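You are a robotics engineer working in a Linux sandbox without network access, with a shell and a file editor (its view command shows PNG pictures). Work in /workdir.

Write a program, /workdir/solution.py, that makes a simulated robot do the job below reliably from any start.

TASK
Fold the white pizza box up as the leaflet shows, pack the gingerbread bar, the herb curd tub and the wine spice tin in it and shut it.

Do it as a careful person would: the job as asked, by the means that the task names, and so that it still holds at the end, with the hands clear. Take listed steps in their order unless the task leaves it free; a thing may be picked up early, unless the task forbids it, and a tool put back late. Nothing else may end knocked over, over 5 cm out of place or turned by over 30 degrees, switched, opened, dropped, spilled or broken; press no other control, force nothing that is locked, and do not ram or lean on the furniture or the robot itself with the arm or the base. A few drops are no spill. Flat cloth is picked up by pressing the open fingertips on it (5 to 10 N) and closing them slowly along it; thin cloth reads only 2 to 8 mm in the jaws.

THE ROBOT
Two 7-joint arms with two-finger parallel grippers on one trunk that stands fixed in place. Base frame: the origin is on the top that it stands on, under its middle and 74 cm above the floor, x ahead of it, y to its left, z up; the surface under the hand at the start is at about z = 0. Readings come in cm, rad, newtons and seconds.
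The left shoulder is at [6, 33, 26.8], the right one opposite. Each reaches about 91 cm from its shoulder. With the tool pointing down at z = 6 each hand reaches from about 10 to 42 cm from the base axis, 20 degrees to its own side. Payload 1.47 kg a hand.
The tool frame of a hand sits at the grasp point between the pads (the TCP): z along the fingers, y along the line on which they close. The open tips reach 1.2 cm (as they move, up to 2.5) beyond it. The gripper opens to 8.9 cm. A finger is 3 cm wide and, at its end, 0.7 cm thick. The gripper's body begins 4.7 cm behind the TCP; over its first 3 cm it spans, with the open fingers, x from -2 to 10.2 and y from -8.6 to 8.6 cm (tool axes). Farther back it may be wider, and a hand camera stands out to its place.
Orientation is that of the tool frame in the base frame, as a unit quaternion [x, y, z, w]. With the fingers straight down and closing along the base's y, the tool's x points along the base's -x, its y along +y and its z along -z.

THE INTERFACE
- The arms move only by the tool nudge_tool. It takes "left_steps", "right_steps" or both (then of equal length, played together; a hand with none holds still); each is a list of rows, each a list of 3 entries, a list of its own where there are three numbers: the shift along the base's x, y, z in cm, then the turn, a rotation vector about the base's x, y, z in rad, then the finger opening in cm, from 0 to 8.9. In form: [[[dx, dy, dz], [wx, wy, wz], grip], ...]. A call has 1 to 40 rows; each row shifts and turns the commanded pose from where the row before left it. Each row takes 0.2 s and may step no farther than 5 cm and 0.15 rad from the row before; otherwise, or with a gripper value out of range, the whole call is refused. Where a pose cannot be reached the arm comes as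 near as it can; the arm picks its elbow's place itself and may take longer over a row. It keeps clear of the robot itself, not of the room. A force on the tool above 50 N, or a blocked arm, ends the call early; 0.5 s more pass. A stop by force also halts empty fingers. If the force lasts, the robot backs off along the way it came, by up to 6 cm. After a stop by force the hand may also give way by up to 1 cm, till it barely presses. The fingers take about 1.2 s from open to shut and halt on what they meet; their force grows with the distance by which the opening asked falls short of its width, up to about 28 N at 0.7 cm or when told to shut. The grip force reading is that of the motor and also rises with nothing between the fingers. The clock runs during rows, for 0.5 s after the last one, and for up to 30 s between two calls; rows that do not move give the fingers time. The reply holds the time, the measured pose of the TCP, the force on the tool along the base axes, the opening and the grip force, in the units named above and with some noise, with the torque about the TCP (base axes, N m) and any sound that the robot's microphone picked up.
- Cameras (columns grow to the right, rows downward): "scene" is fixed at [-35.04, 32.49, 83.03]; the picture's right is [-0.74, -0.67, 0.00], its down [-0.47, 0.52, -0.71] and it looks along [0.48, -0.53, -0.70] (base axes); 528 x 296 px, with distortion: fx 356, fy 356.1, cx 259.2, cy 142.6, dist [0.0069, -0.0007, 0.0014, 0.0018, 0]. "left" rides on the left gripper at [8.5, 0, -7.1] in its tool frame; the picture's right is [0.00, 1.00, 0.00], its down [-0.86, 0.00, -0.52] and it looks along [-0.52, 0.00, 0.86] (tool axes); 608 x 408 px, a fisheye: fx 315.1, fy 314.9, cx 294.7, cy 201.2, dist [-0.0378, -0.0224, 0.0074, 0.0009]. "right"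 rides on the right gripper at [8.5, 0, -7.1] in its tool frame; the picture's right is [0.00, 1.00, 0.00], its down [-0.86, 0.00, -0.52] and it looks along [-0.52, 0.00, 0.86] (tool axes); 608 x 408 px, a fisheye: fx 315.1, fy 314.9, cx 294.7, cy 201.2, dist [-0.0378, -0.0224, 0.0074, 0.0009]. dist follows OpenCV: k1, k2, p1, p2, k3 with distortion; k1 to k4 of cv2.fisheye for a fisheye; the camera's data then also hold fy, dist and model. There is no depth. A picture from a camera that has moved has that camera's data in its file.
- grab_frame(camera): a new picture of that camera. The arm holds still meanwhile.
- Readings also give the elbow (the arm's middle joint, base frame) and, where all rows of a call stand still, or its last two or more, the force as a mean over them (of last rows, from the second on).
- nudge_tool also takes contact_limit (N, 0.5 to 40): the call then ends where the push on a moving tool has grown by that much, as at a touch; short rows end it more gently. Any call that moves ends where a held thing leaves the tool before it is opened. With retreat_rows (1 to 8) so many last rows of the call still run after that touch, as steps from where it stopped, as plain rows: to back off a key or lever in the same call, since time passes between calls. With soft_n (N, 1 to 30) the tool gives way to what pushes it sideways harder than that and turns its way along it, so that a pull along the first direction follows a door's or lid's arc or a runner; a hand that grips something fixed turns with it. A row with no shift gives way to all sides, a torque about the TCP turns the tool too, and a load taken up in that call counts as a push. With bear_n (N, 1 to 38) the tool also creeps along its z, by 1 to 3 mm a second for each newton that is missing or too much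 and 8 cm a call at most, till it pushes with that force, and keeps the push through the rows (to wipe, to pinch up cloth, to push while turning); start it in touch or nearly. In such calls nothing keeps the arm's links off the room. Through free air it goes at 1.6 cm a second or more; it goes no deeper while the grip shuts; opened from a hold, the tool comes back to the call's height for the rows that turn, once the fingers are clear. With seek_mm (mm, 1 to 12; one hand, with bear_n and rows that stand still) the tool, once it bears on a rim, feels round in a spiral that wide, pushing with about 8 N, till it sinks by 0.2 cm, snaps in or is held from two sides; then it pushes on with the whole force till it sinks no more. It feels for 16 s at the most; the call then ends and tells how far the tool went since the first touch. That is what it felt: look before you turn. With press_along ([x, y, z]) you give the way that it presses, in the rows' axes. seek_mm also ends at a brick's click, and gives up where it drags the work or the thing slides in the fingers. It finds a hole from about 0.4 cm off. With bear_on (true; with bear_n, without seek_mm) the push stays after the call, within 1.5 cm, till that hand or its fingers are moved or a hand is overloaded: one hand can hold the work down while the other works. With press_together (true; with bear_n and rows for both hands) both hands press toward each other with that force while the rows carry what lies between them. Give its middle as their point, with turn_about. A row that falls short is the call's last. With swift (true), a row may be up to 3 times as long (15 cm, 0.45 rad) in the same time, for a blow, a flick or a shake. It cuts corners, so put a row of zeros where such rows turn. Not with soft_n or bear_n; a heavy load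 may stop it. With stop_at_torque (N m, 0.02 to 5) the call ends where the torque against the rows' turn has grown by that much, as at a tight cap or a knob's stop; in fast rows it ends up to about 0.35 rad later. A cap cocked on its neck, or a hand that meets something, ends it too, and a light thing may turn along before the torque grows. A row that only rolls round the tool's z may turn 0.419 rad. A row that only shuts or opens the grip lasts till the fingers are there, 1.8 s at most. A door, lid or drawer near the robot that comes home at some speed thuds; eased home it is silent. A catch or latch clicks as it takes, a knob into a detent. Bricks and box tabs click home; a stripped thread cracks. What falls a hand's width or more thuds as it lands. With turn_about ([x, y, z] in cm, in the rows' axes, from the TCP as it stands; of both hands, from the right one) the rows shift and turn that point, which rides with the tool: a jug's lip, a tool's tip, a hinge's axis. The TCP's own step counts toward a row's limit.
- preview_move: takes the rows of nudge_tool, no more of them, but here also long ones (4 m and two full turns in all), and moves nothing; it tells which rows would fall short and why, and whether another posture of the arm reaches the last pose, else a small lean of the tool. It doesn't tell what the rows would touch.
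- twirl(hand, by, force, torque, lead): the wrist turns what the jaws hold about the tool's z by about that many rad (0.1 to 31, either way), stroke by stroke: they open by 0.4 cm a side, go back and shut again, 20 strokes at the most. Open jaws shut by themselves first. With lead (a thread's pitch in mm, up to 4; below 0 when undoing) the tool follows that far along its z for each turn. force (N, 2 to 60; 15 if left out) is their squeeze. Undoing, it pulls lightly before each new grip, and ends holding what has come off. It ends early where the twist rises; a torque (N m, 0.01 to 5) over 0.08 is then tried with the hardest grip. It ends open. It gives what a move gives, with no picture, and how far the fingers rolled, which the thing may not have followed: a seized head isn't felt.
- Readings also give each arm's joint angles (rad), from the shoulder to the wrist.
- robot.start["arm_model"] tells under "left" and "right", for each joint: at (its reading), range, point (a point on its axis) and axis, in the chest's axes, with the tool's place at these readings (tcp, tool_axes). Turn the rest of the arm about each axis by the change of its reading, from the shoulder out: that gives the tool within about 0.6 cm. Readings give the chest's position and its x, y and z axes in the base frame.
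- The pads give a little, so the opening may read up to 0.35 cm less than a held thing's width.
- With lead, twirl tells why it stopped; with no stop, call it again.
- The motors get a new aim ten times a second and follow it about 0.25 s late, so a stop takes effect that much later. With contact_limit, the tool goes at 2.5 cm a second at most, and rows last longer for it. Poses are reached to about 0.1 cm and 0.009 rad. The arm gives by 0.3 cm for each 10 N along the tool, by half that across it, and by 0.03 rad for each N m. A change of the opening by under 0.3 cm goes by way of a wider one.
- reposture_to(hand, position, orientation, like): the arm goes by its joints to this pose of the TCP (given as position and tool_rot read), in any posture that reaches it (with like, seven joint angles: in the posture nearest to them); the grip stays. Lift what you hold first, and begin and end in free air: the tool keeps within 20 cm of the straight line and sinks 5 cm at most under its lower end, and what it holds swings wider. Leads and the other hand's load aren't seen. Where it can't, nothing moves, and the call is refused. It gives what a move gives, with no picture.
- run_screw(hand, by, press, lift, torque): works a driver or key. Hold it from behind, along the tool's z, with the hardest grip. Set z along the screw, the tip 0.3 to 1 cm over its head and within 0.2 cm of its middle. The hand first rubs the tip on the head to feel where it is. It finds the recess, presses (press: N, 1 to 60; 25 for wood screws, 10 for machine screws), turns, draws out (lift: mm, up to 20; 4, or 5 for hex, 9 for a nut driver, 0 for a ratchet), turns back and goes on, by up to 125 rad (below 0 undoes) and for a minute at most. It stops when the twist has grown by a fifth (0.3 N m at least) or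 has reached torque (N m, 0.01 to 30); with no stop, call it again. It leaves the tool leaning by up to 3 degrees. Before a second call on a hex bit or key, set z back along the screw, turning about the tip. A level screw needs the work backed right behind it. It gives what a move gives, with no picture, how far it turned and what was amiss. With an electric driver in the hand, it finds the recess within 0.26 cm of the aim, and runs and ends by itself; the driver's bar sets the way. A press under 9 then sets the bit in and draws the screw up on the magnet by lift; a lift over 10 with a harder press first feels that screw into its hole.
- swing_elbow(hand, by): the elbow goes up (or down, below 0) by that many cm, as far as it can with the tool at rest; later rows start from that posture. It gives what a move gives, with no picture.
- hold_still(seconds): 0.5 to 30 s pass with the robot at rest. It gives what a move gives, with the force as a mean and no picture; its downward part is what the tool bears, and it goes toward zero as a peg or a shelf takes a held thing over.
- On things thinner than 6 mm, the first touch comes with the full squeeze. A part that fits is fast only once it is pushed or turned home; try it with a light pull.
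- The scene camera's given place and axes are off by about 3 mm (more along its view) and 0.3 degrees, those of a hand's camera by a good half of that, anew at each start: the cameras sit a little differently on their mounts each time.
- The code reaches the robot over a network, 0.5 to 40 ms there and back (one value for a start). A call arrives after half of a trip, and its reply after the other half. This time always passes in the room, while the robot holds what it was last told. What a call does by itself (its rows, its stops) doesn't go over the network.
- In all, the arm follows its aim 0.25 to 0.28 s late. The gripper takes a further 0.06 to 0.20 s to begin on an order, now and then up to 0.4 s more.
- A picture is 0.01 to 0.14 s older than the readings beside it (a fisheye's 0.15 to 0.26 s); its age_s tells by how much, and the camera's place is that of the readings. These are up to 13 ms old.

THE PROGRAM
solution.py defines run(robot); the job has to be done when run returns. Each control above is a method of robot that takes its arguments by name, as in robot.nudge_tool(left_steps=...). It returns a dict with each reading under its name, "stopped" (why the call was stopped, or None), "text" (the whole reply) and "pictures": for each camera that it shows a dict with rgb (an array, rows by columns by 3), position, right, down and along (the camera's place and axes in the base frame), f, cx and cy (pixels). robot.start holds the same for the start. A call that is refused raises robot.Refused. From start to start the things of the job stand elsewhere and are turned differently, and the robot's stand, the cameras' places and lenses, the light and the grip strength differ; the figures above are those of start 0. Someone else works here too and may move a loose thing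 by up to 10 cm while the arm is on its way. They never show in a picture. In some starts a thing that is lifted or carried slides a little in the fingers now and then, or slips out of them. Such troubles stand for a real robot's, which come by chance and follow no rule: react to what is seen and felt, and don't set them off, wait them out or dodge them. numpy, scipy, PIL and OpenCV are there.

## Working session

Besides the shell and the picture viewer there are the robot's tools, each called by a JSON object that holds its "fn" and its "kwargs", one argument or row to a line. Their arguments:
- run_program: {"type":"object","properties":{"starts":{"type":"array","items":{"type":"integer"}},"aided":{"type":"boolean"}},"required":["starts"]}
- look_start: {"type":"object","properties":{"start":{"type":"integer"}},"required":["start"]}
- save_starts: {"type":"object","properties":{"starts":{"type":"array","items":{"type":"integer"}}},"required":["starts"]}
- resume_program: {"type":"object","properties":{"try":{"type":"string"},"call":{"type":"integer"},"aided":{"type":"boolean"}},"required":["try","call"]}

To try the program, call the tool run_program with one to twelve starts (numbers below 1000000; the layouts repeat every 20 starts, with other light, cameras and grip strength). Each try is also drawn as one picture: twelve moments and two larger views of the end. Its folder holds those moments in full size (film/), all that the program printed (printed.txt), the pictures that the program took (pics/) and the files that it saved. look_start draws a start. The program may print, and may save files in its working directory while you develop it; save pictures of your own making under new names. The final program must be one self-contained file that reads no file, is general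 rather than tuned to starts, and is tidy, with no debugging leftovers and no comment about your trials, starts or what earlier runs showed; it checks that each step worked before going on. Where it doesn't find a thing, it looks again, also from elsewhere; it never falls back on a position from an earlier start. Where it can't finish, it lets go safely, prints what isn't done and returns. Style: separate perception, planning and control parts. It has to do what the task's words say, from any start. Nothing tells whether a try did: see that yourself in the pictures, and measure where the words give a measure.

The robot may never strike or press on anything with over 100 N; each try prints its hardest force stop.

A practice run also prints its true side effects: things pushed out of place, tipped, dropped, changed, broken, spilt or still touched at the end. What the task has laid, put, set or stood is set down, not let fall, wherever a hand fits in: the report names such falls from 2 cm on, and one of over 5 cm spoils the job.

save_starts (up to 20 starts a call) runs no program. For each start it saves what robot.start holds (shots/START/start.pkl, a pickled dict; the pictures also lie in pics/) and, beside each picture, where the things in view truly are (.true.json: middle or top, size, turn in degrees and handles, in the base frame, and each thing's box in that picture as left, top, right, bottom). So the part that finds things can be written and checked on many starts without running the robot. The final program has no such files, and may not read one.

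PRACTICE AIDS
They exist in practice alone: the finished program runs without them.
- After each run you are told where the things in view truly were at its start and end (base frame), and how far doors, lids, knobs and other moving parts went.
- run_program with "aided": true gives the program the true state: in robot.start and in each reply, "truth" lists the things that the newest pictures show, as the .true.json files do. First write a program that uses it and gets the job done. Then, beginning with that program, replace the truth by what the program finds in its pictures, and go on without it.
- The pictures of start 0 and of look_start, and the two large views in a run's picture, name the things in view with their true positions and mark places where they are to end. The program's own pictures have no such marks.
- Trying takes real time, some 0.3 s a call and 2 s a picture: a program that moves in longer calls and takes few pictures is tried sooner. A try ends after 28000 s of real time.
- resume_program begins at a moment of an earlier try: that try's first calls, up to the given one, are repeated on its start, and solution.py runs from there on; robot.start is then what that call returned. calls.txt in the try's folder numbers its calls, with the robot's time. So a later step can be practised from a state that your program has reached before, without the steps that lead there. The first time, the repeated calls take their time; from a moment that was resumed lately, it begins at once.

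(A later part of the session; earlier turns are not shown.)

```bash
cd /workdir && cat src/40_motions*
```

```text
# ======================================================================================
# Planning: what one hand can do to the box, in the box frame
# ======================================================================================

class Motion:
    """Its keys are the ways that span it, from the one it hovers at to the one it leaves at.

    It may touch the panels in touches, and cost is what speaks against it at any place.
    """
    keys = ()
    touches = ()
    cost = 0.0


def slope(angle):
    """The direction that rises from Y by this angle."""
    return vec(0, cos(angle), sin(angle))


def lid_point(back, lid, along, inward=0.0):
    """A point so far along the lid from its hinge, and so far off its inner face."""
    return (vec(0, END_Y, CARD / 2) + WALL * slope(back) + along * slope(back + lid)
            + inward * slope(back + lid + 90))


def finger_corner(point, rotation, toward):
    """The way that puts on a point the wide edge of the closed fingers that faces a direction."""
    return tip_at(point, rotation, along=FINGER_THICKNESS * np.sign(rotation[:, 1] @ toward))


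class Press(Motion):
    """Closed fingers that hold a flat panel down."""

    def __init__(self, x, y, camera, lean=0 * Z, cost=0.0):
        rotation = down(camera, lean)
        lowest = PAD_HALF_WIDTH * abs(rotation[2, 0]) + FINGER_THICKNESS * abs(rotation[2, 1])
        self.contact = tip_at(vec(x, y, CARD + lowest), rotation)
        self.keys = [self.contact.backed(8), self.contact]
        self.cost = cost + length(lean) / 40


class PadStroke(Motion):
    """The pad of the outer finger at a panel's free edge, in the plane across a hinge."""

    def __init__(self, hinge, outward, camera):
        self.hinge, self.outward = hinge, outward
        self.rotation = down(camera, 6 * outward)

    def at(self, out, up, grip):
        along = np.sign(self.rotation[:, 1] @ self.outward) * grip / 2
        return tip_at(self.hinge + out * self.outward + up * Z, self.rotation, grip, along=along)


class Peel(PadStroke):
    """Pushes on the edge of a flat panel and lifts it by friction, which breaks its crease.

    The arc lists the angles that the edge goes through, with the slack that it is given there.
    """

    def __init__(self, hinge, outward, camera, reach, grip, push, arc, touches):
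        super().__init__(hinge, outward, camera)
        self.reach, self.grip, self.push, self.arc, self.touches = reach, grip, push, arc, touches
        self.start = reach + 0.9
        self.keys = [self.at(self.start, 8, grip), self.at(self.start, 0, grip),
                     self.lift(reach - 1, 0)[-1], self.at(self.start, 8, grip)]

    def lift(self, out, up):
        return [self.at((out + slack) * cos(angle), up + (out + slack) * sin(angle), self.grip)
                for angle, slack in self.arc]

    def leave(self):
        return [self.at(self.reach - 0.9, 3.8, self.grip), self.at(self.start, 3.6, self.grip)]


def side_peel(sx, y, camera):
    arc = ((4, 0), (14, -0.1), (28, -0.1), (42, -0.05), (52, 0))
    return Peel(vec(sx * SIDE_X, y, 0), sx * X, camera, WALL, 4.5, 14, arc, [side_of(sx)])


def front_peel(x, camera):
    arc = ((3, 0), (10, 0), (20, 0.05), (30, 0.1), (40, 0.15), (50, 0.25), (60, 0.3))
    return Peel(vec(x, -13.85, 0), -Y, camera, 5.15, 5.0, 12, arc, FRONT)


class SideFold(PadStroke):
    """Straddles the edge of a lifted side and takes it far past upright, to spring back to upright."""

    def __init__(self, sx, y, camera, now):
        super().__init__(vec(sx * SIDE_X, y, 0), sx * X, camera)
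        self.touches = [side_of(sx), ear_of(sx, -1), ear_of(sx, 1)]
        if now < 32:
            self.rise = [self.at(out, up, 3.5) for out, up in (
                (5.6, 0.55), (4.6, 0.55), (4.15, 1.2), (3.75, 1.8), (3.35, 2.3), (2.8, 2.8), (2.1, 3.1))]
        else:
            self.rise = [self.at(WALL * cos(now) + 1.6, WALL * sin(now) - 1.7, 3.5)]
        self.keys = [self.rise[0].shifted(7.5 * Z), self.rise[0], self.face(90), self.face(165), self.at(1.2, 8, 2.5)]
        self.rise += [self.face(angle) for angle in (75, 90, 105, 120, 130, 140, 150, 158) if angle > now]

    def face(self, angle):
        radius = 3.9 + 0.02 * max(angle - 158, 0)
        return self.at(radius * cos(angle) + 0.15 * sin(angle),
                       0.15 + radius * sin(angle) - 0.15 * cos(angle), 2.5)


class EarFold(Motion):
    """Closed fingers that swing an ear far in, so that it springs back to square."""

    def __init__(self, sx, sy, camera):
        self.sx, self.sy, self.rotation = sx, sy, down(camera)
        self.touches = [ear_of(sx, sy), side_of(sx)]
        self.cost = abs(camera @ Y)
        self.swing = [self.at(angle) for angle in range(-68, 164, 11)]
        self.release = [self.at(angle) for angle in (147, 129, 111, 93, 75)]
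        self.keys = [self.swing[0].shifted(6.5 * Z), self.swing[0], self.at(70), self.swing[-1],
                     self.at(75).shifted(6.5 * Z)]

    def at(self, angle):
        along = cos(angle) * self.sy * Y - sin(angle) * self.sx * X
        behind = sin(angle) * self.sy * Y + cos(angle) * self.sx * X
        clear = np.abs(behind @ self.rotation) @ (PAD_HALF_WIDTH, FINGER_THICKNESS, 0) + CARD / 2
        return tip_at(vec(self.sx * SIDE_X, self.sy * EAR_Y, 1.2) + 4 * along + clear * behind, self.rotation)


class FrontRoll(Motion):
    """The narrow side of the closed fingers rolls the front wall over the ears, into its slots."""

    touches = [*FRONT, ear_of(-1, -1), ear_of(1, -1)]

    def __init__(self, sx, tilt):
        def at(x, out, up, lean, edge, tilted=0):
            rotation = down(-Y, -lean * Y + tilted * X)
            return tip_at(vec(sx * x, -END_Y - out, up), rotation, across=edge * PAD_HALF_WIDTH)

        self.cost = abs(tilt) / 40
        self.rise = [at(4.4, out, up, 8, -1, tilt) for out, up in (
            (11.85, 0.45), (9.6, 0.45), (9, 1.8), (8.3, 3.1), (6.6, 5), (4.3, 6.4))]
        self.rise += [at(3, 1.5, 7.2, 8, -1, tilt), at(2, -1, 7.6, 8, -1)]
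        self.roll = [at(1, -2.6, 7.3, 10, -1), at(1, -3.9, 6.4, 12, -1)]
        self.roll += [at(1, out, up, lean, 1) for out, up, lean in (
            (-3.7, 5.7, 12), (-3.6, 4.6, 10), (-3.2, 3.3, 6), (-2.5, 2.3, 2), (-2.6, 1.6, 0),
            (-2.7, 0.8, 0), (-2.6, 0.45, 0))]
        self.shove = [at(1, out, 0.45, 0, 1) for out in (-1.6, -0.8, -0.2, 0.3, 0.8, 1.3)]
        self.leave = [at(1, -2.5, 0.8, 0, 1), at(1, -3.5, 4, 0, 1), at(1, -3.5, 7, 6, 1)]
        self.keys = [self.rise[0].shifted(7 * Z), self.rise[0], self.rise[-1], self.roll[2],
                     self.roll[3], self.roll[-1], self.on_rim(sx, 8)]

    @staticmethod
    def on_rim(x, height):
        return tip_at(vec(x, -8.2, height), down(-Y))


def tilted(way, tilt):
    """A way that rides with the tray as that is tipped onto its front edge."""
    return way.carried(turn_about(-8.8 * Y, X, tilt))


class SideGrip(Motion):
    """Pinches an upright side from above, to slide the box."""

    def __init__(self, sx, y, camera):
        self.grasp = tip_at(vec(sx * SIDE_X, y, 2.2), down(camera))
        self.keys = [self.grasp.shifted(6 * Z).opened(3.5), self.grasp.opened(3.5)]
        self.touches = [side_of(sx)]
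        self.cost = abs(y) / 20


class TrayTilt(Motion):
    """Pinches the front wall to tip the tray, which lifts the flap, and then holds the base."""

    TILT = 20
    WIDE = 7.0

    def __init__(self, sx, camera):
        fingers = -cos(10) * Z - sin(10) * sx * X
        self.grasp = tip_at(vec(4.5 * sx, -8.3, 1.6), pointing(fingers, camera))
        self.above = self.grasp.shifted(8 * Z).opened(self.WIDE)
        self.press = Press(0, 0, camera, 4 * Y)
        self.keys = [self.above.opened(3.5), self.grasp.opened(self.WIDE), tilted(self.grasp, self.TILT), self.press.contact]
        self.touches = FrontRoll.touches


class FlapGrip(Motion):
    """Pinches the flap from its free edge, and with it sets the back wall, the lid and the flap.

    A stance is the three angles. The hand is skewed sideways, so that it passes the other one.
    """

    touches = ["lid", "flap", wing_of(-1), wing_of(1)]

    def __init__(self, skew, camera, capture, stances, tilt=0):
        self.skew, self.camera, self.stances, self.tilt = skew, camera, stances, tilt
        self.opening = 7.0 if tilt else 5.0
        self.capture = capture
        self.grasp = tilted(self.at(capture), tilt)
        self.cost = abs(abs(skew) - 25) / 30
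        self.keys = [self.grasp.backed(7).opened(self.opening), self.grasp.opened(self.opening),
                     *map(self.at, stances), self.at(stances[-1]).backed(7).opened(4)]

    def at(self, stance, slack=0.0):
        back, lid, flap = stance
        edge = slope(back + lid + flap)
        point = (lid_point(back, lid, LID + slack) + (1.2 + 0.75 * abs(sin(self.skew))) * edge
                 + 2 * np.sign(self.skew) * X)
        return tip_at(point, pointing(-cos(self.skew) * edge - sin(self.skew) * X, self.camera))


class WingGrip(Motion):
    """Pinches a wing of the raised lid and rolls it far in."""

    def __init__(self, sx, sense, back, lid, now):
        self.sx, self.sense, self.back, self.lid = sx, sense, back, lid
        self.touches = [wing_of(sx), "lid", "flap"]
        self.cost = 0.3 * (sense > 0)
        first = max(35, now)
        self.grasp = self.at(first)
        self.roll = [self.at(angle) for angle in stages(first, 125, 7)]
        self.release = [self.at(angle) for angle in (110, 95, 80, 68)]
        self.keys = [self.grasp.backed(6).opened(6.5), self.grasp.opened(6.5), self.at(80),
                     self.roll[-1], self.release[-1].backed(7).opened(2.5)]

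    def at(self, angle):
        across = cos(angle) * self.sx * X + sin(angle) * slope(self.back + self.lid + 90)
        fingers = -cos(48) * slope(self.back + self.lid) - sin(48) * across
        point = lid_point(self.back, self.lid, 8.7) + self.sx * WING_X * X + 2.4 * across
        return tip_at(point, pointing(fingers, self.sense * across))


class WingPeg(Motion):
    """One of two closed hands that squeeze the wings and carry the lid until they are inside.

    A stance is the angles of the back wall and the lid, and how far the hands pull ahead of
    them, which keeps the back wall upright so that the wings pass the back ears.
    """

    STANCES = ((55, 30, 0.4), (72, 42, 1.0), (86, 52, 1.6), (90, 62, 2.0), (90, 73, 2.2))

    def __init__(self, sx, back, lid, camera_out, lean):
        self.sx, self.start = sx, (back, lid, 0)
        self.sense, self.cost = (1, abs(lean) / 60) if camera_out else (-1, 0.5 + abs(lean) / 60)
        self.rotation = spin(X, -lean) @ down(self.sense * sx * X, (5 if camera_out else 10) * sx * X)
        self.touches = ["lid", "flap", wing_of(sx), side_of(sx)]
        self.beside = self.at(self.start, 10.8)
        self.keys = [self.beside.shifted(5 * Z), self.beside, self.at(self.start), self.at(self.STANCES[1]),
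                     self.at(self.STANCES[-1], 9.8), self.at(self.STANCES[-1], 9.8).shifted(7 * Z)]

    def at(self, stance, out=7.15):
        back, lid, pull = stance
        point = lid_point(back, lid, 10.5, 2.0) + self.sx * out * X - pull * Y
        return tip_at(point, self.rotation, across=-self.sense * PAD_HALF_WIDTH)


def closing_lid_point(ajar, along, outward=0.0):
    """A point along the lid, and off it, as it stands ajar by an angle on the upright back wall."""
    return vec(0, 8.85, 4.95) + along * slope(180 - ajar) + outward * slope(90 - ajar)


class LidFinger(Motion):
    """Closed fingers that press the lid down."""

    touches = [*LID_CHAIN, wing_of(-1), wing_of(1)]

    def __init__(self, camera, lean, ajar, along):
        self.rotation = down(camera, 12 * Y + lean * X)
        self.ajar, self.along, self.cost = ajar, along, abs(lean) / 20
        self.keys = [self.at(ajar, 5), self.at(4), self.at(8, 7)]

    def at(self, ajar, off=0.0):
        lift = PAD_HALF_WIDTH * abs(self.rotation[2, 0]) * Z
        return finger_corner(closing_lid_point(ajar, self.along, off) + lift, self.rotation, -Y)


class FlapFinger(Motion):
    """Closed fingers that fold the flap under the lid and guide it behind the front wall."""

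    touches = ["lid", "flap", *FRONT]

    def __init__(self, camera, lean, ajar):
        self.rotation = down(camera, -12 * Y + lean * X)
        self.ajar, self.cost = ajar, abs(lean) / 20
        self.lowest = vec(-np.inf, -np.inf, 6.0 + 1.2 * abs(sin(lean)))
        self.keys = [self.at(ajar, 20, 4), self.at(ajar, 85), self.at(8, 88),
                     self.at(8, 88).shifted(7 * Z - 5 * Y)]

    def at(self, ajar, droop, off=0.0):
        point = (closing_lid_point(ajar, LID) + 2.9 * slope(180 + droop) + (0.15 + off) * slope(90 + droop)
                 + 1.1 * np.clip((droop - 45) / 40, 0, 1) * Y)
        return finger_corner(np.maximum(point, self.lowest), self.rotation, Y)


def grasp_on(good, pitch):
    """The way that grips a good, in the good's frame, leaning by pitch toward the camera."""
    height = max(good.grasp_height, 0.3 + PAD_HALF_WIDTH * abs(sin(pitch)))
    point = height * Z + (height - good.height / 2) * np.tan(np.radians(pitch)) * X
    return tip_at(point, down(X, pitch * X), good.width)


class Berthing(Motion):
    """Sets a good down at its berth in the box."""

    def __init__(self, good, turn):
        berth = shift(CARD * Z) @ on_table(good.berth + turn * Z)
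        grasp = grasp_on(good, 0).carried(berth).opened(good.width + 0.8)
        self.keys = [grasp.shifted(7 * Z), grasp]


# ======================================================================================
# Planning: the steps of the leaflet
# ======================================================================================

class Step(namedtuple("Step", "name action casts shapes outcomes doubts")):
    """One thing to do to the box.

    A cast is one choice of (hand, motion) pairs that does it, by the action of that name. Shapes
    are folds that the box goes through, outcomes those it may be left in (the wanted one first),
    and doubts the spreads of the angles that are measured afterwards.
    """


def either_way(workers, helpers):
    return [((hand, worker), (other(hand), helper))
            for worker in workers for helper in helpers for hand in HANDS]


def either_hand(motions):
    return [((hand, motion),) for motion in motions for hand in HANDS]


def holders(spots, leans=(0 * Z,)):
    return [Press(x, y, camera, lean) for x, y in spots for lean in leans for camera in (X, -X, Y, -Y)]


def side_step(sx, box):
    """A flat side is peeled off the table first, with the holder in line with the push."""
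    name, casts = side_of(sx), []
    if box.angles[name] < 9:
        for y in (-4.5, 0, 4.5):
            helpers = holders([(-sx * x, 0.8 * y) for x in (1.5, 3)], [-sx * a * X for a in (8, 18)])
            casts += either_way([side_peel(sx, y, s * Y) for s in SIGNS], helpers)
        return Step(f"lift the {name}", "peel", casts, [{name: 10}, {name: 52}],
                    [{name: 19}, {}], {name: 12})
    for y in (-4.5, 4.5):
        spots = [(-sx * x, -np.sign(y) * across) for x, across in ((5.5, 1), (4.5, 4), (2.5, 5))]
        helpers = holders(spots, [0 * Z, -10 * sx * X, -10 * np.sign(y) * Y])
        casts += either_way([SideFold(sx, y, s * Y, box.angles[name]) for s in SIGNS], helpers)
    ears = [ear_of(sx, sy) for sy in SIGNS]
    return Step(f"fold up the {name}", "fold_side", casts, [{name: 10}, {name: 60}, {name: 140}],
                [{name: 92, **dict.fromkeys(ears, -40)}, {name: 76, **dict.fromkeys(ears, -15)}, {name: 55}, {}],
                {name: 10, **dict.fromkeys(ears, 10)})


def ear_step(sx, sy, box):
    name = ear_of(sx, sy)
    workers = [EarFold(sx, sy, camera) for camera in (X, -X, Y, -Y)]
    helpers = holders([(0, -6.5 * sy), (0, -11 * sy), (-4 * sx, -5 * sy), (0, 10 + 12 * (sy > 0))])
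    return Step(f"fold in the {name}", "fold_ear", either_way(workers, helpers), [{}],
                [{name: 82}, {name: 50}, {name: 10}, {}], {name: 12, side_of(sx): 4})


def front_folds(*angles):
    return dict(zip(FRONT, angles))


def front_step(box):
    """The flat front wall is curled first, so that the fingers can get under it."""
    if box.height_of("inner wall") < 0.9:
        casts = [cast for sx in SIGNS for cast in either_way(
            [front_peel(4.4 * sx, s * X) for s in SIGNS], holders([(3.5 * sx, 0), (3.5 * sx, 5)]))]
        return Step("lift the front wall", "peel", casts, [front_folds(5, 40, 0)],
                    [front_folds(2, 8, 8), {}], front_folds(3, 8, 8))
    casts = [cast for sx in SIGNS for cast in either_way(
        [FrontRoll(sx, tilt) for tilt in (-8, 0, 8)],
        holders([(0, 7.5), (-2 * sx, 7.5)], [0 * Z, 10 * Y, 15 * X, -15 * X]))]
    return Step("roll the front wall into its slots", "roll_front", casts,
                [front_folds(10, 0, 0), front_folds(50, 10, 10), front_folds(90, 20, 20)],
                [front_folds(90, 83, 96), front_folds(40, 50, 35), front_folds(20, 50, 30), front_folds(30, 15, 15), {}],
                front_folds(8, 8, 8))


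def lid_folds(*angles):
    return dict(zip(LID_CHAIN, angles))


def flap_grips(capture, stances, skews, tilt=0):
    return [FlapGrip(s * skew, camera, capture, stances, tilt)
            for skew in skews for s in SIGNS for camera in (X, -X)]


def lid_holders(y=-3):
    return holders([(-3, y), (3, y)], [0 * Z, -10 * Y, 10 * X, -10 * X])


def lid_step(box):
    """While the lid lies flat, the tray is tipped so that the other hand can take the flap."""
    back, lid, flap = box.stance
    if box.height_of("flap") < 6:
        workers = flap_grips((back - 5, lid - 4, 34), [(25, 8, 15), (42, 8, 8), (60, 8, 0), (36, 6, 0)],
                             (0, 10, 25), TrayTilt.TILT)
        helpers = [TrayTilt(sx, s * X) for sx in SIGNS for s in SIGNS]
        return Step("lift the lid", "lift_lid", either_way(workers, helpers),
                    [lid_folds(6, 0), lid_folds(20, 0), lid_folds(60, 8)],
                    [lid_folds(26, 4, 3), lid_folds(5, 16, 3), {}], lid_folds(12, 6, 10))
    stances = [(40, 8, 0), (60, 8, 0), (78, 8, -4), (92, 10, -8), (52, 8, 0)]
    return Step("raise the back wall and the lid", "raise_lid",
                either_way(flap_grips(box.stance, stances, (10, 25, 40)), lid_holders(-1.5)),
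                [{}, lid_folds(60, 8), lid_folds(90, 12)], [lid_folds(40, 6, 0), {}], lid_folds(12, 8, 10))


def flap_step(box):
    stances = [(56, 48, -10), (38, 20, 30), (35, 14, 75), (34, 14, 115), (38, 19, 60)]
    return Step("crease the lid and fold in the flap", "bend_lid",
                either_way(flap_grips(box.stance, stances, (10, 25, 40)), lid_holders()),
                [{}, lid_folds(56, 48), lid_folds(34, 14)],
                [lid_folds(39, 15, 58), lid_folds(39, 15, 20), {}], lid_folds(8, 8, 15))


def wing_step(sx, box):
    name = wing_of(sx)
    workers = [WingGrip(sx, s, *box.stance[:2], box.angles[name]) for s in SIGNS]
    return Step(f"fold in the {name}", "fold_wing", either_way(workers, lid_holders()), [{}],
                [{name: 64}, {name: 30}, {}], {name: 12, **lid_folds(5, 5)})


def berth_step(good):
    casts = either_hand([Berthing(good, turn) for turn in (0, 180)])
    return Step(f"pack the {good.name}", None, casts, [{}], [{}], {})


def lies_well(good, place, to_come):
    """Tells whether a good at a place in the box frame is inside and leaves the others their room."""
    rim = apply(on_table(place), good_rim(good))
    inside = (np.abs(rim[:, :2] - 0.3 * Y[:2]) < (7.2, 7.7)).all()
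    return inside and all((np.abs(rim - each.berth)[:, :2] > (each.length / 2, each.width / 2 + 1.1)).any(1).all()
                          for each in to_come)


HALF_SHUT = {**lid_folds(85, 66), wing_of(-1): 88, wing_of(1): 88}
SHUT = {**HALF_SHUT, **lid_folds(88, 92, 87)}


def tucked(box):
    return box.ajar < 11 and box.angles["flap"] > 78


def closing_step(box):
    """The lid is lowered until its wings are inside, its flap is tucked in, and it is pressed."""
    if box.ajar > 55:
        pegs = [[WingPeg(sx, *box.stance[:2], camera_out, lean) for camera_out in (True, False)
                 for lean in (-25, -12, 0, 12, 25)] for sx in SIGNS]
        return Step("lower the lid with its wings inside", "lower_lid", either_way(*pegs),
                    [{}, lid_folds(72, 42), HALF_SHUT], [HALF_SHUT, lid_folds(50, 35), {}], lid_folds(8, 12, 12))
    if tucked(box):
        pressers = [LidFinger(camera, lean, box.ajar, 12) for camera in (X, -X) for lean in (-12, 0, 12)]
        return Step("press the lid shut", "press_lid", either_hand(pressers), [{}], [SHUT, {}], lid_folds(4, 6))
    guides = [FlapFinger(s * X, lean, min(box.ajar, 22)) for s in SIGNS for lean in (-20, -10, 0, 10, 20)]
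    pressers = [LidFinger(s * X, lean, box.ajar, 5) for s in SIGNS for lean in (-12, 0, 12)]
    return Step("tuck in the flap", "tuck_flap", either_way(guides, pressers), [{}],
                [lid_folds(88, 85, 91), lid_folds(86, 80, 88), lid_folds(87, 72, 62), {}, lid_folds(45, 30)],
                lid_folds(4, 6, 8))


def sliding_casts(box, turn):
    """The box is slid by a side that stands, or else by pressing on it; one hand can't turn it so."""
    standing = [sx for sx in SIGNS if abs(box.angles[side_of(sx)] - 90) < 15]
    if standing:
        return either_hand([SideGrip(sx, y, s * Y) for sx in standing for y in (0, -4, 4) for s in SIGNS])
    sides = [10.5 * sx for sx in SIGNS if box.angles[side_of(sx)] < 5]
    spots = [*itertools.product((-5, 5), (-16, -11, -4, 4, 11, 20)), *itertools.product(sides, (-11, -5, 0, 6))]
    presses = {spot: holders([spot]) for spot in spots}
    casts = [cast for a, b in itertools.combinations(spots, 2) if 11 <= abs(a[1] - b[1]) <= 24
             for cast in either_way(presses[a], presses[b])]
    if abs(turn) < 8:
        casts += either_hand([Press(x, y, camera, cost=2) for x in (-5, 0, 5) for y in (-4, 4)
                              for camera in (X, -X, Y, -Y)])
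    return casts


class Task(namedtuple("Task", "name next_step done")):
    """A line of the leaflet: next_step(box) gives what is to do for it, until done(box)."""


def fold_task(name, next_step, least):
    return Task(f"folding the {name}", next_step, lambda box: box.angles[name] >= least)


FOLDING = [*(fold_task(side_of(sx), partial(side_step, sx), 84) for sx in SIGNS),
           *(fold_task(ear_of(sx, sy), partial(ear_step, sx, sy), 65) for sy in SIGNS for sx in SIGNS),
           Task("rolling the front wall", front_step, lambda box: sum(map(box.angles.get, FRONT)) > 245),
           fold_task("back wall", lid_step, 27),
           fold_task("flap", flap_step, 42),
           *(fold_task(wing_of(sx), partial(wing_step, sx), 48) for sx in SIGNS)]
CLOSING = [Task("tucking the lid in", closing_step, tucked),
           Task("pressing the lid shut", closing_step, lambda box: box.ajar < 5)]


def foreseen(box, tasks):
    """The steps that these tasks will take if all goes well, each with the box as it finds it."""
    steps = []
    for task in tasks:
        while not task.done(box):
            steps.append((task.next_step(box), box))
            box = box.folded(steps[-1][0].outcomes[0])
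    return steps
```

```bash
cd /workdir && cat src/60_control*
```

```text
# ======================================================================================
# Control
# ======================================================================================

GIVE = 0.07  # cm that an arm yields sideways for each newton


class Slipped(Trouble):
    """What a hand carried has left its fingers."""


class Hands:
    """Sends paths to the robot and keeps its latest readings and commanded poses."""

    ROWS_PER_CALL = 40

    def __init__(self, robot):
        self.robot = robot
        self.reading = robot.start
        self.aim = {hand: Way(self.pose(hand), self.width(hand)) for hand in HANDS}
        self.carrying = None
        self.clicks = 0

    def pose(self, hand):
        rotation = Rotation.from_quat(self.reading[hand + "_tool_rot"]).as_matrix()
        return pose(rotation, self.reading[hand + "_position"])

    def joints(self, hand):
        return np.array(self.reading[hand + "_joint angles"])

    def force(self, hand):
        return np.array(self.reading[hand + "_ft_force"])

    def width(self, hand):
        return float(np.clip(self.reading[hand + "_width"], 0, 8.9))

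    def arm(self, hand):
        return Arm(self.robot.start["arm_model"][hand], np.array(self.robot.start["chest position"]))

    def rest(self):
        """Waits until no picture can be older than the last move."""
        self.reading = self.robot.hold_still(seconds=0.5)

    def picture(self, camera):
        return self.robot.grab_frame(camera=camera)["pictures"][camera]

    def move(self, paths, step=3.0, settle=0, **options):
        """Leads one hand or both through lists of ways, in rows of at most step cm."""
        rows = self._rows(paths, step, settle)
        for _ in range(4):
            rows = self._play(rows, options)
            if not rows:
                return
        raise Trouble("a move was stopped again and again")

    def touch(self, hand, way, force):
        """Goes toward a way until the hand meets something, and tells whether it did."""
        self._send(self._rows({hand: [way]}, 0.25, 0)[:self.ROWS_PER_CALL], contact_limit=force)
        return bool(self.reading["stopped"])

    def reposture(self, hand, joints, goal):
        """Takes a hand to a pose by its joints, and tells whether the robot could."""
        try:
            self.reading = self.robot.reposture_to(
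                hand=hand, position=goal[:3, 3].tolist(), like=joints.tolist(),
                orientation=Rotation.from_matrix(goal[:3, :3]).as_quat().tolist())
        except self.robot.Refused:
            return False
        self._resync(HANDS if self.reading["stopped"] else [hand])
        if self.reading["stopped"]:
            raise Trouble(self.reading["stopped"])
        return True

    def _rows(self, paths, step, settle):
        """Cuts paths into rows, each a way for each hand, with the hands in step."""
        now, rows = {hand: self.aim[hand] for hand in paths}, []
        for index in range(max(map(len, paths.values()))):
            goal = {hand: path[min(index, len(path) - 1)] for hand, path in paths.items()}
            gaps = [difference(now[hand].pose, goal[hand].pose) for hand in paths]
            count = int(max(max(length(d) / step, length(turn) / 0.12) for d, turn in gaps)) + 1
            poses = {hand: between(now[hand].pose, goal[hand].pose, count) for hand in paths}
            rows += [{hand: Way(poses[hand][k], goal[hand].grip) for hand in paths}
                     for k in range(count)]
            now = goal
        return rows + [now] * settle

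    def _play(self, rows, options):
        """Plays rows, and returns those that are left after a harmless stop."""
        for first in range(0, len(rows), self.ROWS_PER_CALL):
            aims = dict(self.aim)
            self._send(rows[first:first + self.ROWS_PER_CALL], **options)
            stop = self.reading["stopped"]
            if not stop:
                continue
            if "held thing left" not in stop:
                raise Trouble(stop)
            if self.carrying and f"{self.carrying} hand" in stop:
                raise Slipped("the load slipped out of the fingers")
            done = re.search(r"row (\d+)", self.reading["text"])
            rest = [{**aims, **row} for row in rows[first + (int(done[1]) - 1 if done else 0):]]
            return self._rows({hand: [way] for hand, way in rest[0].items()}, 0.5, 0) + rest[1:]
        return []

    def _send(self, rows, **options):
        steps = {}
        for hand in rows[0]:
            ways = [self.aim[hand]] + [row[hand] for row in rows]
            steps[hand + "_steps"] = [
                [part.tolist() for part in difference(a.pose, b.pose)] + [float(b.grip)]
                for a, b in zip(ways, ways[1:])]
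        self.reading = self.robot.nudge_tool(**steps, **options)
        self.aim.update(rows[-1])
        self.clicks += self.reading["text"].count("click")
        short = "out of reach" in self.reading["text"]
        if self.reading["stopped"]:
            self._resync(HANDS)
        elif short or "bear_n" in options:
            self._resync(rows[0])
        if short:
            raise Trouble("an arm could not reach its pose")

    def _resync(self, hands):
        for hand in hands:
            self.aim[hand] = Way(self.pose(hand), self.aim[hand].grip)


class Pilot:
    """Takes the hands through free air, one at a time."""

    HIGH = 30.0
    AHEAD = area_round(24, 0)

    def __init__(self, hands, router):
        self.hands, self.router, self.arms = hands, router, router.arms

    def balls(self, hand):
        return self.arms[hand].balls(self.hands.joints(hand), self.hands.width(hand))

    def posture(self, hand, way):
        return self.arms[hand].balls(self.arms[hand].solve(way.pose)[0], way.grip)

    def routes(self, hand, goal, obstacles):
        return self.router.routes(hand, self.hands.joints(hand), self.hands.aim[hand], goal, obstacles)

    def go(self, hand, goal, polite=True):
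        """Goes to a way; if polite, the other hand is first sent off where it hinders."""
        offset, turn = difference(self.hands.aim[hand].pose, goal.pose)
        if length(offset) > 2.5 or length(turn) > 0.2:
            routes = self.routes(hand, goal, [self.balls(other(hand))])
            met = ball_gap(self.posture(hand, goal), self.balls(other(hand))) < 2
            if polite and (met or routes[0].cost > 4):
                self.make_way(other(hand), self.routes(hand, goal, [])[0].balls)
                routes = self.routes(hand, goal, [self.balls(other(hand))])
            self._follow(hand, routes)
        self._straight(hand, goal)

    def go_both(self, goals):
        """Takes both hands to their goals, in the easier order."""
        def cost(first):
            second = other(first)
            met = penalty(ball_gap(self.posture(first, goals[first]), self.balls(second)), 2)
            return (min(met + self.routes(first, goals[first], [self.balls(second)])[0].cost, CLASH / 2)
                    + self.routes(second, goals[second], [self.posture(first, goals[first])])[0].cost)

        first = min(HANDS, key=cost)
        self.go(first, goals[first])
        self.go(other(first), goals[other(first)], False)

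    def make_way(self, hand, needed):
        """Takes a hand out of the balls that the other arm needs, and keeps its eye on the box."""
        if ball_gap(self.balls(hand), needed) < 3:
            box = self.router.world.box
            self.go(hand, self.viewpoint(hand, self.AHEAD if box is None else box.corners,
                                         [needed, self.balls(other(hand))]), False)

    def make_way_for(self, hand, ways):
        self.make_way(other(hand), merged(self.router.clearance.track(hand, ways)[1]))

    def viewpoint(self, hand, *sight):
        return self.router.viewpoint(hand, self.hands.joints(hand), *sight)

    def overlook(self, points):
        """Both hands go where they see some points from their own sides."""
        first = "left" if points[:, 1].mean() < 0 else "right"
        goal = self.viewpoint(first, points, [])
        eye = apply(goal.pose, np.array([CAMERA_MOUNT]))
        self.go_both({first: goal, other(first): self.viewpoint(other(first), points, [self.posture(first, goal)], eye)})

    def raise_hands(self):
        aims = self.hands.aim
        self.hands.move({hand: [aims[hand].at_height(max(aims[hand].pose[2, 3], self.HIGH + 3)).opened(0)]
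                         for hand in HANDS})

    def _follow(self, hand, routes):
        for route in routes:
            if route.cost > 2 * CLASH:
                break
            self._straight(hand, route.lift)
            poses = [self.arms[hand].links(joints)[1] for joints in route.postures[:-1]] + [route.drop.pose]
            if self.hands.reposture(hand, route.postures[0], poses[0]):
                if len(poses) == 1 or self.hands.reposture(hand, route.postures[1], poses[1]):
                    return
                break
        raise Trouble(f"there is no free way for the {hand} hand")

    def _straight(self, hand, goal):
        aim = self.hands.aim[hand]
        offset, turn = difference(aim.pose, goal.pose)
        if length(offset) > 0.2 or length(turn) > 0.02:
            self.hands.move({hand: [goal]})
        elif abs(aim.grip - goal.grip) > 0.1:
            self.hands.move({hand: [aim.opened(goal.grip)]})

    def let_go(self):
        """Frees both hands from whatever they touch, and draws them back along their fingers."""
        for hand in HANDS:
            way = Way(self.hands.pose(hand), self.hands.aim[hand].grip)
            if way.pose[2, 3] > self.HIGH:
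                continue
            with suppress(Trouble):
                if self.hands.width(hand) > way.grip + 0.15:
                    way = way.opened(min(self.hands.width(hand) + 2, 8.9))
                    self.hands.move({hand: [way]}, settle=4)
                self.hands.move({hand: [way.backed(7)]}, step=1)


class Work:
    """The actions on the box. Each begins and ends with the hands hovering at their motions.

    An action raises Trouble where it cannot go on, and tells whether the result felt right.
    """

    def __init__(self, hands, world):
        self.hands, self.world = hands, world

    def move(self, paths, step=3.0, settle=0, **options):
        frame = self.world.box.frame
        self.hands.move({hand: [way.carried(frame) for way in path] for hand, path in paths.items()},
                        step, settle, **options)

    def force(self, hand):
        return self.hands.force(hand) @ self.world.box.frame[:3, :3]

    def way(self, hand):
        return self.hands.aim[hand].carried(np.linalg.inv(self.world.box.frame))

    def approach(self, hand, way):
        self.move({hand: [way]}, step=0.5, contact_limit=10)

    def withdraw(self, *roles):
        self.move({hand: [motion.keys[0].opened(self.hands.aim[hand].grip)] for hand, motion in roles}, step=1.5)

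    def hold(self, hand, press, force, brace=0 * Z):
        """Presses the card down; braced, the fingers lean against a push that is to come."""
        self.approach(hand, press.contact.shifted(0.5 * Z))
        inward = apply(np.linalg.inv(self.world.box.frame), self.hands.arm(hand).shoulder[None])[0]
        deeper = 0.3 * unit((inward - press.contact.pose[:3, 3]) * (1, 1, 0)) - Z
        offset = force / 45 * deeper
        for _ in range(6):
            self.move({hand: [press.contact.shifted(offset)]}, step=0.15, settle=2)
            felt = self.force(hand)
            slack = (felt + 5 * brace) @ brace * (felt[2] > force / 2)
            if felt[2] > 0.87 * force and abs(slack) < 3:
                return
            offset = offset + np.clip((force - felt[2]) / 35, 0, 0.5) * deeper + 0.8 * GIVE * slack * brace
        if felt[2] < 0.7 * force:
            raise Trouble("the holding hand finds nothing to press on")

    def pinch(self, hand, way, thickest):
        self.approach(hand, way.opened(self.hands.aim[hand].grip))
        self.move({hand: [way]})
        if not 0.12 < self.hands.width(hand) < thickest:
            raise Trouble("the fingers did not close on the card")

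    def unpinch(self, hand, opening):
        self.move({hand: [self.way(hand).opened(opening)]})

    def slide(self, slide):
        """Takes the box through the slide's places."""
        frames = on_table(slide.places)
        hand, grip = slide.cast[0]
        if isinstance(grip, SideGrip):
            self.pinch(hand, grip.grasp, 0.6)
            self.hands.move({hand: [grip.grasp.carried(frame) for frame in frames]}, step=1.5)
            self.world.box = Box(slide.places[-1], self.world.box.angles)
            self.unpinch(hand, 3)
        else:
            self.move({hand: [press.contact.shifted(0.4 * Z)] for hand, press in slide.cast}, 0.5, contact_limit=10)
            self.move({hand: [press.contact.shifted(-0.2 * Z)] for hand, press in slide.cast}, 0.1, settle=2)
            self._drag(slide.cast, frames)
            self.world.box = Box(slide.places[-1], self.world.box.angles)
        self.hands.move({hand: [self.hands.aim[hand].shifted(7 * Z)] for hand, _ in slide.cast})

    def _drag(self, cast, frames):
        for first in range(1, len(frames), 6):
            self.hands.move({hand: [press.contact.carried(frame).at_height(self.hands.aim[hand].pose[2, 3])
                                    for frame in frames[first:first + 6]] for hand, press in cast}, 0.7, bear_n=9)

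    def peel(self, worker, helper):
        hand, peel = worker
        self.hold(*helper, 2.2 * peel.push, peel.outward)
        self.move({hand: peel.lift(*self._seat(hand, peel))})
        lifted = length(self.force(hand)) > 3
        self.move({hand: peel.leave() + peel.keys[-1:]})
        self.withdraw(helper)
        return lifted

    def _seat(self, hand, peel):
        """Feels for the pose in which the pad pushes on the edge, just off the table."""
        for lower in (0, 0.06, 0.12):
            self.approach(hand, peel.at(peel.start, 0.5, peel.grip))
            for up in np.arange(0.03, -0.6, -0.07):
                self.move({hand: [peel.at(peel.start, up, peel.grip)]}, step=0.15, settle=2)
                if self.force(hand)[2] > 1.5:
                    break
            out, up = peel.reach - 0.6 * GIVE * peel.push, up + self.force(hand)[2] / 35 - lower
            for _ in range(8):
                self.move({hand: [peel.at(out, up, peel.grip)]}, step=0.3, settle=2)
                felt = self.force(hand)
                missing = peel.push - felt @ peel.outward
                if felt[2] > 2 and missing < peel.push - 3:
                    up += (felt[2] - 0.7) / 45
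                elif abs(missing) > 2:
                    out -= min(GIVE * missing, 0.6)
                else:
                    return out, up
                if out < peel.reach - GIVE * (peel.push - missing) - 1.5:
                    break
            self.move({hand: [self.way(hand).shifted(0.6 * Z), peel.at(peel.start, 1, peel.grip)]}, step=1)
        raise Trouble("the finger does not find the edge of the card")

    def fold_side(self, worker, helper):
        hand, fold = worker
        self.hold(*helper, 31, fold.outward)
        self.approach(hand, fold.rise[0])
        self.move({hand: fold.rise}, step=0.6, settle=2)
        angle = 158
        while 2 < (felt := length(self.force(hand))) < (30 if angle < 175 else 21) and angle < 200:
            angle += np.clip(0.6 * (23 - felt), 4, 7)
            self.move({hand: [fold.face(angle)]}, step=0.2, settle=2)
        self.move({hand: [fold.face(a) for a in (160, 140, 125, 110, 95, 80)] + fold.keys[-1:]}, step=1)
        self.withdraw(helper)
        return felt > 2

    def fold_ear(self, worker, helper):
        hand, ear = worker
        self.hold(*helper, 15)
        self.approach(hand, ear.swing[0])
        self.move({hand: ear.swing}, step=1.5, settle=1)
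        self.move({hand: ear.release + ear.keys[-1:]}, step=1.5)
        self.withdraw(helper)
        return True

    def roll_front(self, worker, helper):
        hand, roll = worker
        self.hold(*helper, 32, Y)
        self.approach(hand, roll.rise[0])
        self.move({hand: roll.rise + roll.roll}, step=0.6)
        clicks, lift = self.hands.clicks, 0 * Z
        for way, most in zip(roll.shove, (26, 26, 24, 17, 17, 17)):
            self.move({hand: [way.shifted(lift)]}, step=0.3, settle=2)
            lift = lift + np.clip((self.force(hand)[2] - 4) / 40, 0, 0.15) * Z
            if self.force(hand)[1] > most:
                break
        self.move({hand: roll.leave + [roll.on_rim(0, 7)]}, step=1)
        self.move({hand: [roll.on_rim(0, 5.7), roll.on_rim(0, 4.8)]}, step=0.5, settle=2)
        self.move({hand: roll.keys[-1:]})
        self.withdraw(helper)
        return self.hands.clicks > clicks

    def lift_lid(self, worker, helper):
        (hand, grip), (holder, tray) = worker, helper
        self.pinch(holder, tray.grasp, 1.4)
        self.move({holder: [tilted(tray.grasp, tilt) for tilt in np.linspace(0, tray.TILT, 5)]}, settle=2)
        self.pinch(hand, grip.grasp, 0.6)
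        lowering = stages((tray.TILT, 0, *grip.capture), (0, -0.6, *grip.stances[0]), 8)
        self.move({holder: [tilted(tray.grasp, tilt) for tilt, *_ in lowering],
                   hand: [tilted(grip.at(stance, slack), tilt) for tilt, slack, *stance in lowering]})
        self.unpinch(holder, tray.WIDE)
        self.move({holder: [tray.above, tray.above.opened(0), tray.press.contact.backed(7)]})
        self.hold(holder, tray.press, 25)
        self._bend(hand, grip, grip.stances, 5, -0.6)
        self.withdraw((holder, tray.press))
        return True

    def raise_lid(self, worker, helper):
        """A pull keeps the lid in line with the back wall, so that it is the wall that bends."""
        return self.bend_lid(worker, helper, 6)

    def bend_lid(self, worker, helper, pull=0):
        hand, grip = worker
        self.hold(*helper, 22 + pull)
        self.pinch(hand, grip.grasp, 0.6)
        self._bend(hand, grip, [grip.capture, *grip.stances], pull, 0.0)
        self.withdraw(helper)
        return True

    def _bend(self, hand, grip, stances, pull, slack):
        """Leads the pinched flap through stances, and keeps up a pull along the lid."""
        for start, end in zip(stances, stances[1:]):
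            slack += np.clip(GIVE * (pull + self.force(hand) @ slope(start[0] + start[1])), -0.8, 0.5)
            self.move({hand: [grip.at(stance, slack) for stance in stages(start, end, 6)]}, settle=2)
            if self.hands.width(hand) < 0.12:
                raise Trouble("the flap has slipped out of the fingers")
        self.unpinch(hand, 4)
        self.move({hand: grip.keys[-1:]})

    def fold_wing(self, worker, helper):
        hand, wing = worker
        self.hold(*helper, 15)
        self.pinch(hand, wing.grasp, 0.6)
        self.move({hand: wing.roll}, settle=2)
        held = self.hands.width(hand) > 0.12
        self.move({hand: wing.release})
        self.unpinch(hand, 2.5)
        self.move({hand: wing.keys[-1:]})
        self.withdraw(helper)
        return held

    def lower_lid(self, *pegs):
        self.move({hand: [peg.beside] for hand, peg in pegs}, step=0.5, contact_limit=10)
        self.move({hand: [peg.at(peg.start)] for hand, peg in pegs}, step=0.5, settle=2)
        stances = [pegs[0][1].start, *WingPeg.STANCES]
        for start, end in zip(stances, stances[1:]):
            self.move({hand: [peg.at(stance) for stance in stages(start, end, 5)] for hand, peg in pegs}, settle=2)
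            if blocked := max(self.force(hand)[2] for hand, _ in pegs) > 12:
                break
        self.move({hand: [peg.at(end, 9.8)] for hand, peg in pegs}, step=0.5, settle=2)
        self.move({hand: [peg.at(end, 9.8).shifted(7 * Z)] for hand, peg in pegs})
        return not blocked

    def tuck_flap(self, worker, helper):
        (hand, guide), (presser, lid) = worker, helper
        held = min(lid.ajar - 4, 22)
        self.move({presser: [lid.at(lid.ajar, 1), lid.at(held)]}, step=0.4, settle=2)
        self.approach(hand, guide.at(guide.ajar, 25, 0.6))
        self.move({hand: [guide.at(guide.ajar, droop) for droop in range(35, 86, 10)]}, step=0.5, settle=2)
        for lowest in (16, 10, 4):
            angles = lowest + vec(4, 2, 0)
            self.move({presser: [lid.at(min(ajar, held)) for ajar in angles],
                       hand: [guide.at(min(ajar, guide.ajar), 88) for ajar in angles]}, settle=2)
            if blocked := self.force(presser)[2] > 18:
                break
        away = self.way(hand).shifted(0.6 * Z - 2 * Y)
        self.move({hand: [away, away.shifted(6.4 * Z - 3 * Y)]}, step=0.6)
        self.move({presser: lid.keys[-1:]}, step=1)
        return not blocked

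    def press_lid(self, worker):
        hand, lid = worker
        for ajar in (8, 4, 1.5):
            self.move({hand: [lid.at(ajar, 0.1)]}, step=0.5, settle=2)
            if blocked := self.force(hand)[2] > 12:
                self.world.box = self.world.box.folded({"flap": 75})
                break
        self.withdraw(worker)
        return not blocked

    def take(self, good, carry):
        """Grips a good that stands right under the open fingers."""
        hand = carry.pick.hand
        self.hands.move({hand: [carry.grasp.opened(self.hands.aim[hand].grip)]}, step=0.5, contact_limit=8)
        self.hands.move({hand: [carry.grasp.opened(0)]}, settle=2)
        if abs(self.hands.width(hand) - good.width) > 0.6:
            raise Trouble(f"the fingers did not close on the {good.name}")

    def bring(self, good, carry):
        """Carries the gripped good, sets it down by touch and lets go of it."""
        hand = self.hands.carrying = carry.pick.hand
        try:
            self.hands.move({hand: carry.path}, step=2)
            if self.hands.width(hand) < good.width - 0.8:
                raise Slipped(f"the {good.name} is no longer in the fingers")
            self.hands.touch(hand, carry.release.shifted(-0.3 * Z).opened(0), 3)
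        finally:
            self.hands.carrying = None
        way = self.hands.aim[hand].opened(good.width + 0.8)
        self.hands.move({hand: [way]}, settle=2)
        self.hands.move({hand: [way.shifted(7 * Z)]}, step=1.5)
```

```bash
cd /workdir && cat src/70_job*
```

```text
# ======================================================================================
# The job
# ======================================================================================

class Lookout:
    """Takes pictures and keeps the world up to date with them."""

    SEARCH_SPOTS = ((24, 0), (26, 28), (26, -28), (12, 12), (12, -40), (40, 0), (40, 40), (40, -45))

    def __init__(self, hands, pilot, world):
        self.hands, self.pilot, self.world = hands, pilot, world

    def views(self, pictures):
        parts = [self.pilot.balls(hand) for hand in HANDS] + [self.world.room.stand_balls()]
        centres, radii = (np.concatenate(part) for part in zip(*parts))
        return [View(picture, (centres, radii + 0.4)) for picture in pictures]

    def snap(self, cameras):
        self.hands.rest()
        return self.views([self.hands.picture(camera) for camera in cameras])

    def view_from_above(self, points):
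        self.pilot.overlook(points)
        return self.snap([*HANDS, "scene"])

    def survey(self):
        """Finds the table, the leaflet, the flat blank and the goods."""
        world, room = self.world, self.world.room
        first = self.views(self.hands.robot.start["pictures"].values())
        room.table = find_table(first)
        self.pilot.raise_hands()
        views = []
        for offset in (0 * X, 6 * X + 10 * Y, 6 * X - 10 * Y):
            views += self.view_from_above(Pilot.AHEAD + offset)
            room.table = find_table(first + views)
            room.leaflet = find_leaflet(views, room)
            if room.leaflet is not None:
                break
        else:
            raise Trouble("the leaflet is not to be seen")
        self.spot_goods(views)
        flat = Box(np.zeros(3), dict.fromkeys(PANELS, 0.0))
        world.box = find_box(views, room, flat, world.clutter())
        self.inspect()
        self.search()

    def inspect(self, outcomes=({},), doubts=()):
        """Measures the box from above; it may have any of the folds in outcomes."""
        world, room = self.world, self.world.room
        guesses = [world.box.folded(outcome) for outcome in outcomes]
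        for offset in (0 * X, 6 * X + 6 * Y, -6 * Y):
            views = self.view_from_above(guesses[0].corners + offset)
            self.spot_goods(views)
            measure = partial(measure_box, views, room, doubts=dict(doubts), masked=world.clutter())
            box = measure(guesses) or measure([find_box(views, room, guess, world.clutter()) for guess in guesses])
            if box:
                world.box = box
                return
        raise Trouble("the box does not look as it should")

    def confirm_box(self):
        """Makes sure, with the hands over it, that the box has stayed where it was."""
        world = self.world
        fit = BoxFit(self.snap([*HANDS, "scene"]), world.room, [world.box], world.clutter())
        offset = fit.best([world.box], {}).place - world.box.place
        if length(offset[:2]) > 1.0 or abs(wrap(offset[2])) > 3:
            raise Trouble("the box has been moved")

    def confirm_good(self, hand, good):
        """Measures a good from the hand over it, and makes sure that it has stayed where it was."""
        last = self.world.loose[good]
        place = find_good(self.snap([hand]), self.world.room, good, last, 4)
        if place is None or length((place - last)[:2]) > 2 or abs(wrap(2 * (place - last)[2])) > 30:
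            del self.world.loose[good]
            raise Trouble(f"the {good.name} has been moved")
        self.world.loose[good] = np.r_[place[:2], last[2] + wrap(2 * (place - last)[2]) / 2]

    def confirm_release(self, hand, good, goal, floor):
        """Measures a good from the hand that has just set it down."""
        place = find_good(self.snap([hand]), self.world.room, good, goal, 4, floor)
        if place is not None:
            self.world.loose[good] = place

    def spot_goods(self, views):
        for good in self.world.unpacked():
            last = self.world.loose.get(good)
            place = find_good(views, self.world.room, good, last, np.inf if last is None else 13)
            if place is not None and (last is None or length((place - last)[:2]) > 1):
                self.world.loose[good] = place

    def search(self):
        """Looks all over the table for the goods whose places are not known."""
        spots = iter(self.SEARCH_SPOTS)
        while missing := [good for good in self.world.unpacked() if good not in self.world.loose]:
            if (spot := next(spots, None)) is None:
                raise Trouble(f"the {missing[0].name} is not to be found")
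            with suppress(Trouble):
                self.spot_goods(self.view_from_above(area_round(*spot)))


class Job:
    """Does the leaflet's tasks in their order, and packs the goods before the lid is shut."""

    TRIES = 6

    def __init__(self, robot):
        self.hands = Hands(robot)
        arms = {hand: self.hands.arm(hand) for hand in HANDS}
        self.world = World(Room([arm.shoulder for arm in arms.values()]))
        clearance = Clearance(self.world, arms)
        self.stager, self.router = Stager(clearance), Router(clearance)
        self.pilot, self.work = Pilot(self.hands, self.router), Work(self.hands, self.world)
        self.lookout = Lookout(self.hands, self.pilot, self.world)
        self.tasks = FOLDING + CLOSING

    def undone(self):
        return ([task.name for task in self.tasks if task in FOLDING]
                + [f"packing the {good.name}" for good in self.world.unpacked()]
                + [task.name for task in self.tasks if task in CLOSING])

    def run(self):
        while self.tasks:
            if self.tasks[0] in CLOSING and self.world.unpacked():
                self.pack(self.world.unpacked()[0])
            else:
                self.achieve(self.tasks[0])
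                self.tasks.pop(0)

    def achieve(self, task):
        for _ in range(self.TRIES):
            step = task.next_step(self.world.box)
            later = foreseen(self.world.box.folded(step.outcomes[0]), self.tasks)
            felt_right = self.attempt(step, later)
            if felt_right and task.done(self.world.box):
                return
        raise Trouble(f"{task.name} does not succeed")

    def attempt(self, step, later):
        """Does a step and looks at the result; tells whether it felt right."""
        outcomes, doubts, felt_right = [{}], {}, False
        with self.recovering(step):
            cast = self.stage(step, later).cast
            self.hover(cast)
            outcomes, doubts = step.outcomes, step.doubts
            felt_right = getattr(self.work, step.action)(*cast)
        self.look(outcomes, doubts)
        return felt_right

    @contextmanager
    def recovering(self, step):
        try:
            yield
        except Trouble as trouble:
            print(f"Could not {step.name}, as {trouble}.")
            self.stager.failed(step)
            self.pilot.let_go()

    def look(self, *expected):
        self.lookout.inspect(*expected)
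        self.lookout.search()

    def stage(self, step, later, *toll):
        """Clears the goods away and slides the box until a step can be done, and gives its plan."""
        slides, hoped = 0, np.inf
        for _ in range(9):
            plan = self.stager.plan(step, later, slides == 0, *toll)
            if plan.cost > hoped and slides < 4:
                plan = self.stager.plan(step, later, True, *toll)
            if plan.cost > 2 * CLASH:
                break
            if plan.in_the_way:
                self.transfer(plan.in_the_way[0], partial(self.router.parking, needed=plan.balls))
            elif plan.slide:
                self.hover(plan.slide.cast, plan.slide.places[::2])
                self.work.slide(plan.slide)
                slides, hoped = slides + 1, min(plan.cost - plan.slide.cost + 3, CLASH)
            else:
                return plan
            self.look()
        raise Trouble("there is no room for it")

    def hover(self, cast, places=None):
        """Takes the hands to their motions; a hand that has none keeps clear at all the places."""
        box = self.world.box
        goals = {hand: motion.keys[0].carried(box.frame) for hand, motion in cast}
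        if len(cast) == 2:
            self.pilot.go_both(goals)
        else:
            (hand, motion), = cast
            frames = on_table([box.place] if places is None else places)
            self.pilot.make_way_for(hand, [key.carried(frame) for frame in frames for key in motion.keys])
            self.pilot.go(hand, goals[hand])
        self.lookout.confirm_box()

    def pack(self, good):
        world, router, step = self.world, self.router, berth_step(good)
        for _ in range(self.TRIES):
            with self.recovering(step):
                self.stage(step, foreseen(world.box, self.tasks), lambda: max(min(router.picks(good)).cost - 4, 0))
                self.transfer(good, router.packing)
            self.look()
            place = world.box.from_base(world.loose[good])
            if lies_well(good, place, [each for each in world.unpacked() if each is not good]):
                del world.loose[good]
                world.packed[good] = place
                return
        raise Trouble(f"the {good.name} does not get into the box")

    def transfer(self, good, plan_carry):
        """Carries a good as planned from its picks, after a close look at it."""
        pilot = self.pilot
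        carry = plan_carry(good, self.router.picks(good))
        if carry.cost > 2 * CLASH:
            raise Trouble(f"there is no room to carry the {good.name}")
        hand = carry.pick.hand
        pilot.make_way_for(hand, [carry.hover, *carry.path[::2], carry.release.shifted(7 * Z)])
        pilot.go(hand, carry.hover)
        self.lookout.confirm_good(hand, good)
        self.lookout.confirm_box()
        carry = self.router.carry(good, carry.pick, carry.goal, carry.floor)
        pilot.go(hand, carry.hover)
        del self.world.loose[good]
        self.work.take(good, carry)
        self.work.bring(good, carry)
        self.lookout.confirm_release(hand, good, carry.goal, carry.floor)


def run(robot):
    job = Job(robot)
    try:
        job.lookout.survey()
        job.run()
    except (Trouble, robot.Refused) as trouble:
        print(f"Stopped, as {trouble}. Not done: {', '.join(job.undone())}.")
        job.pilot.let_go()
```

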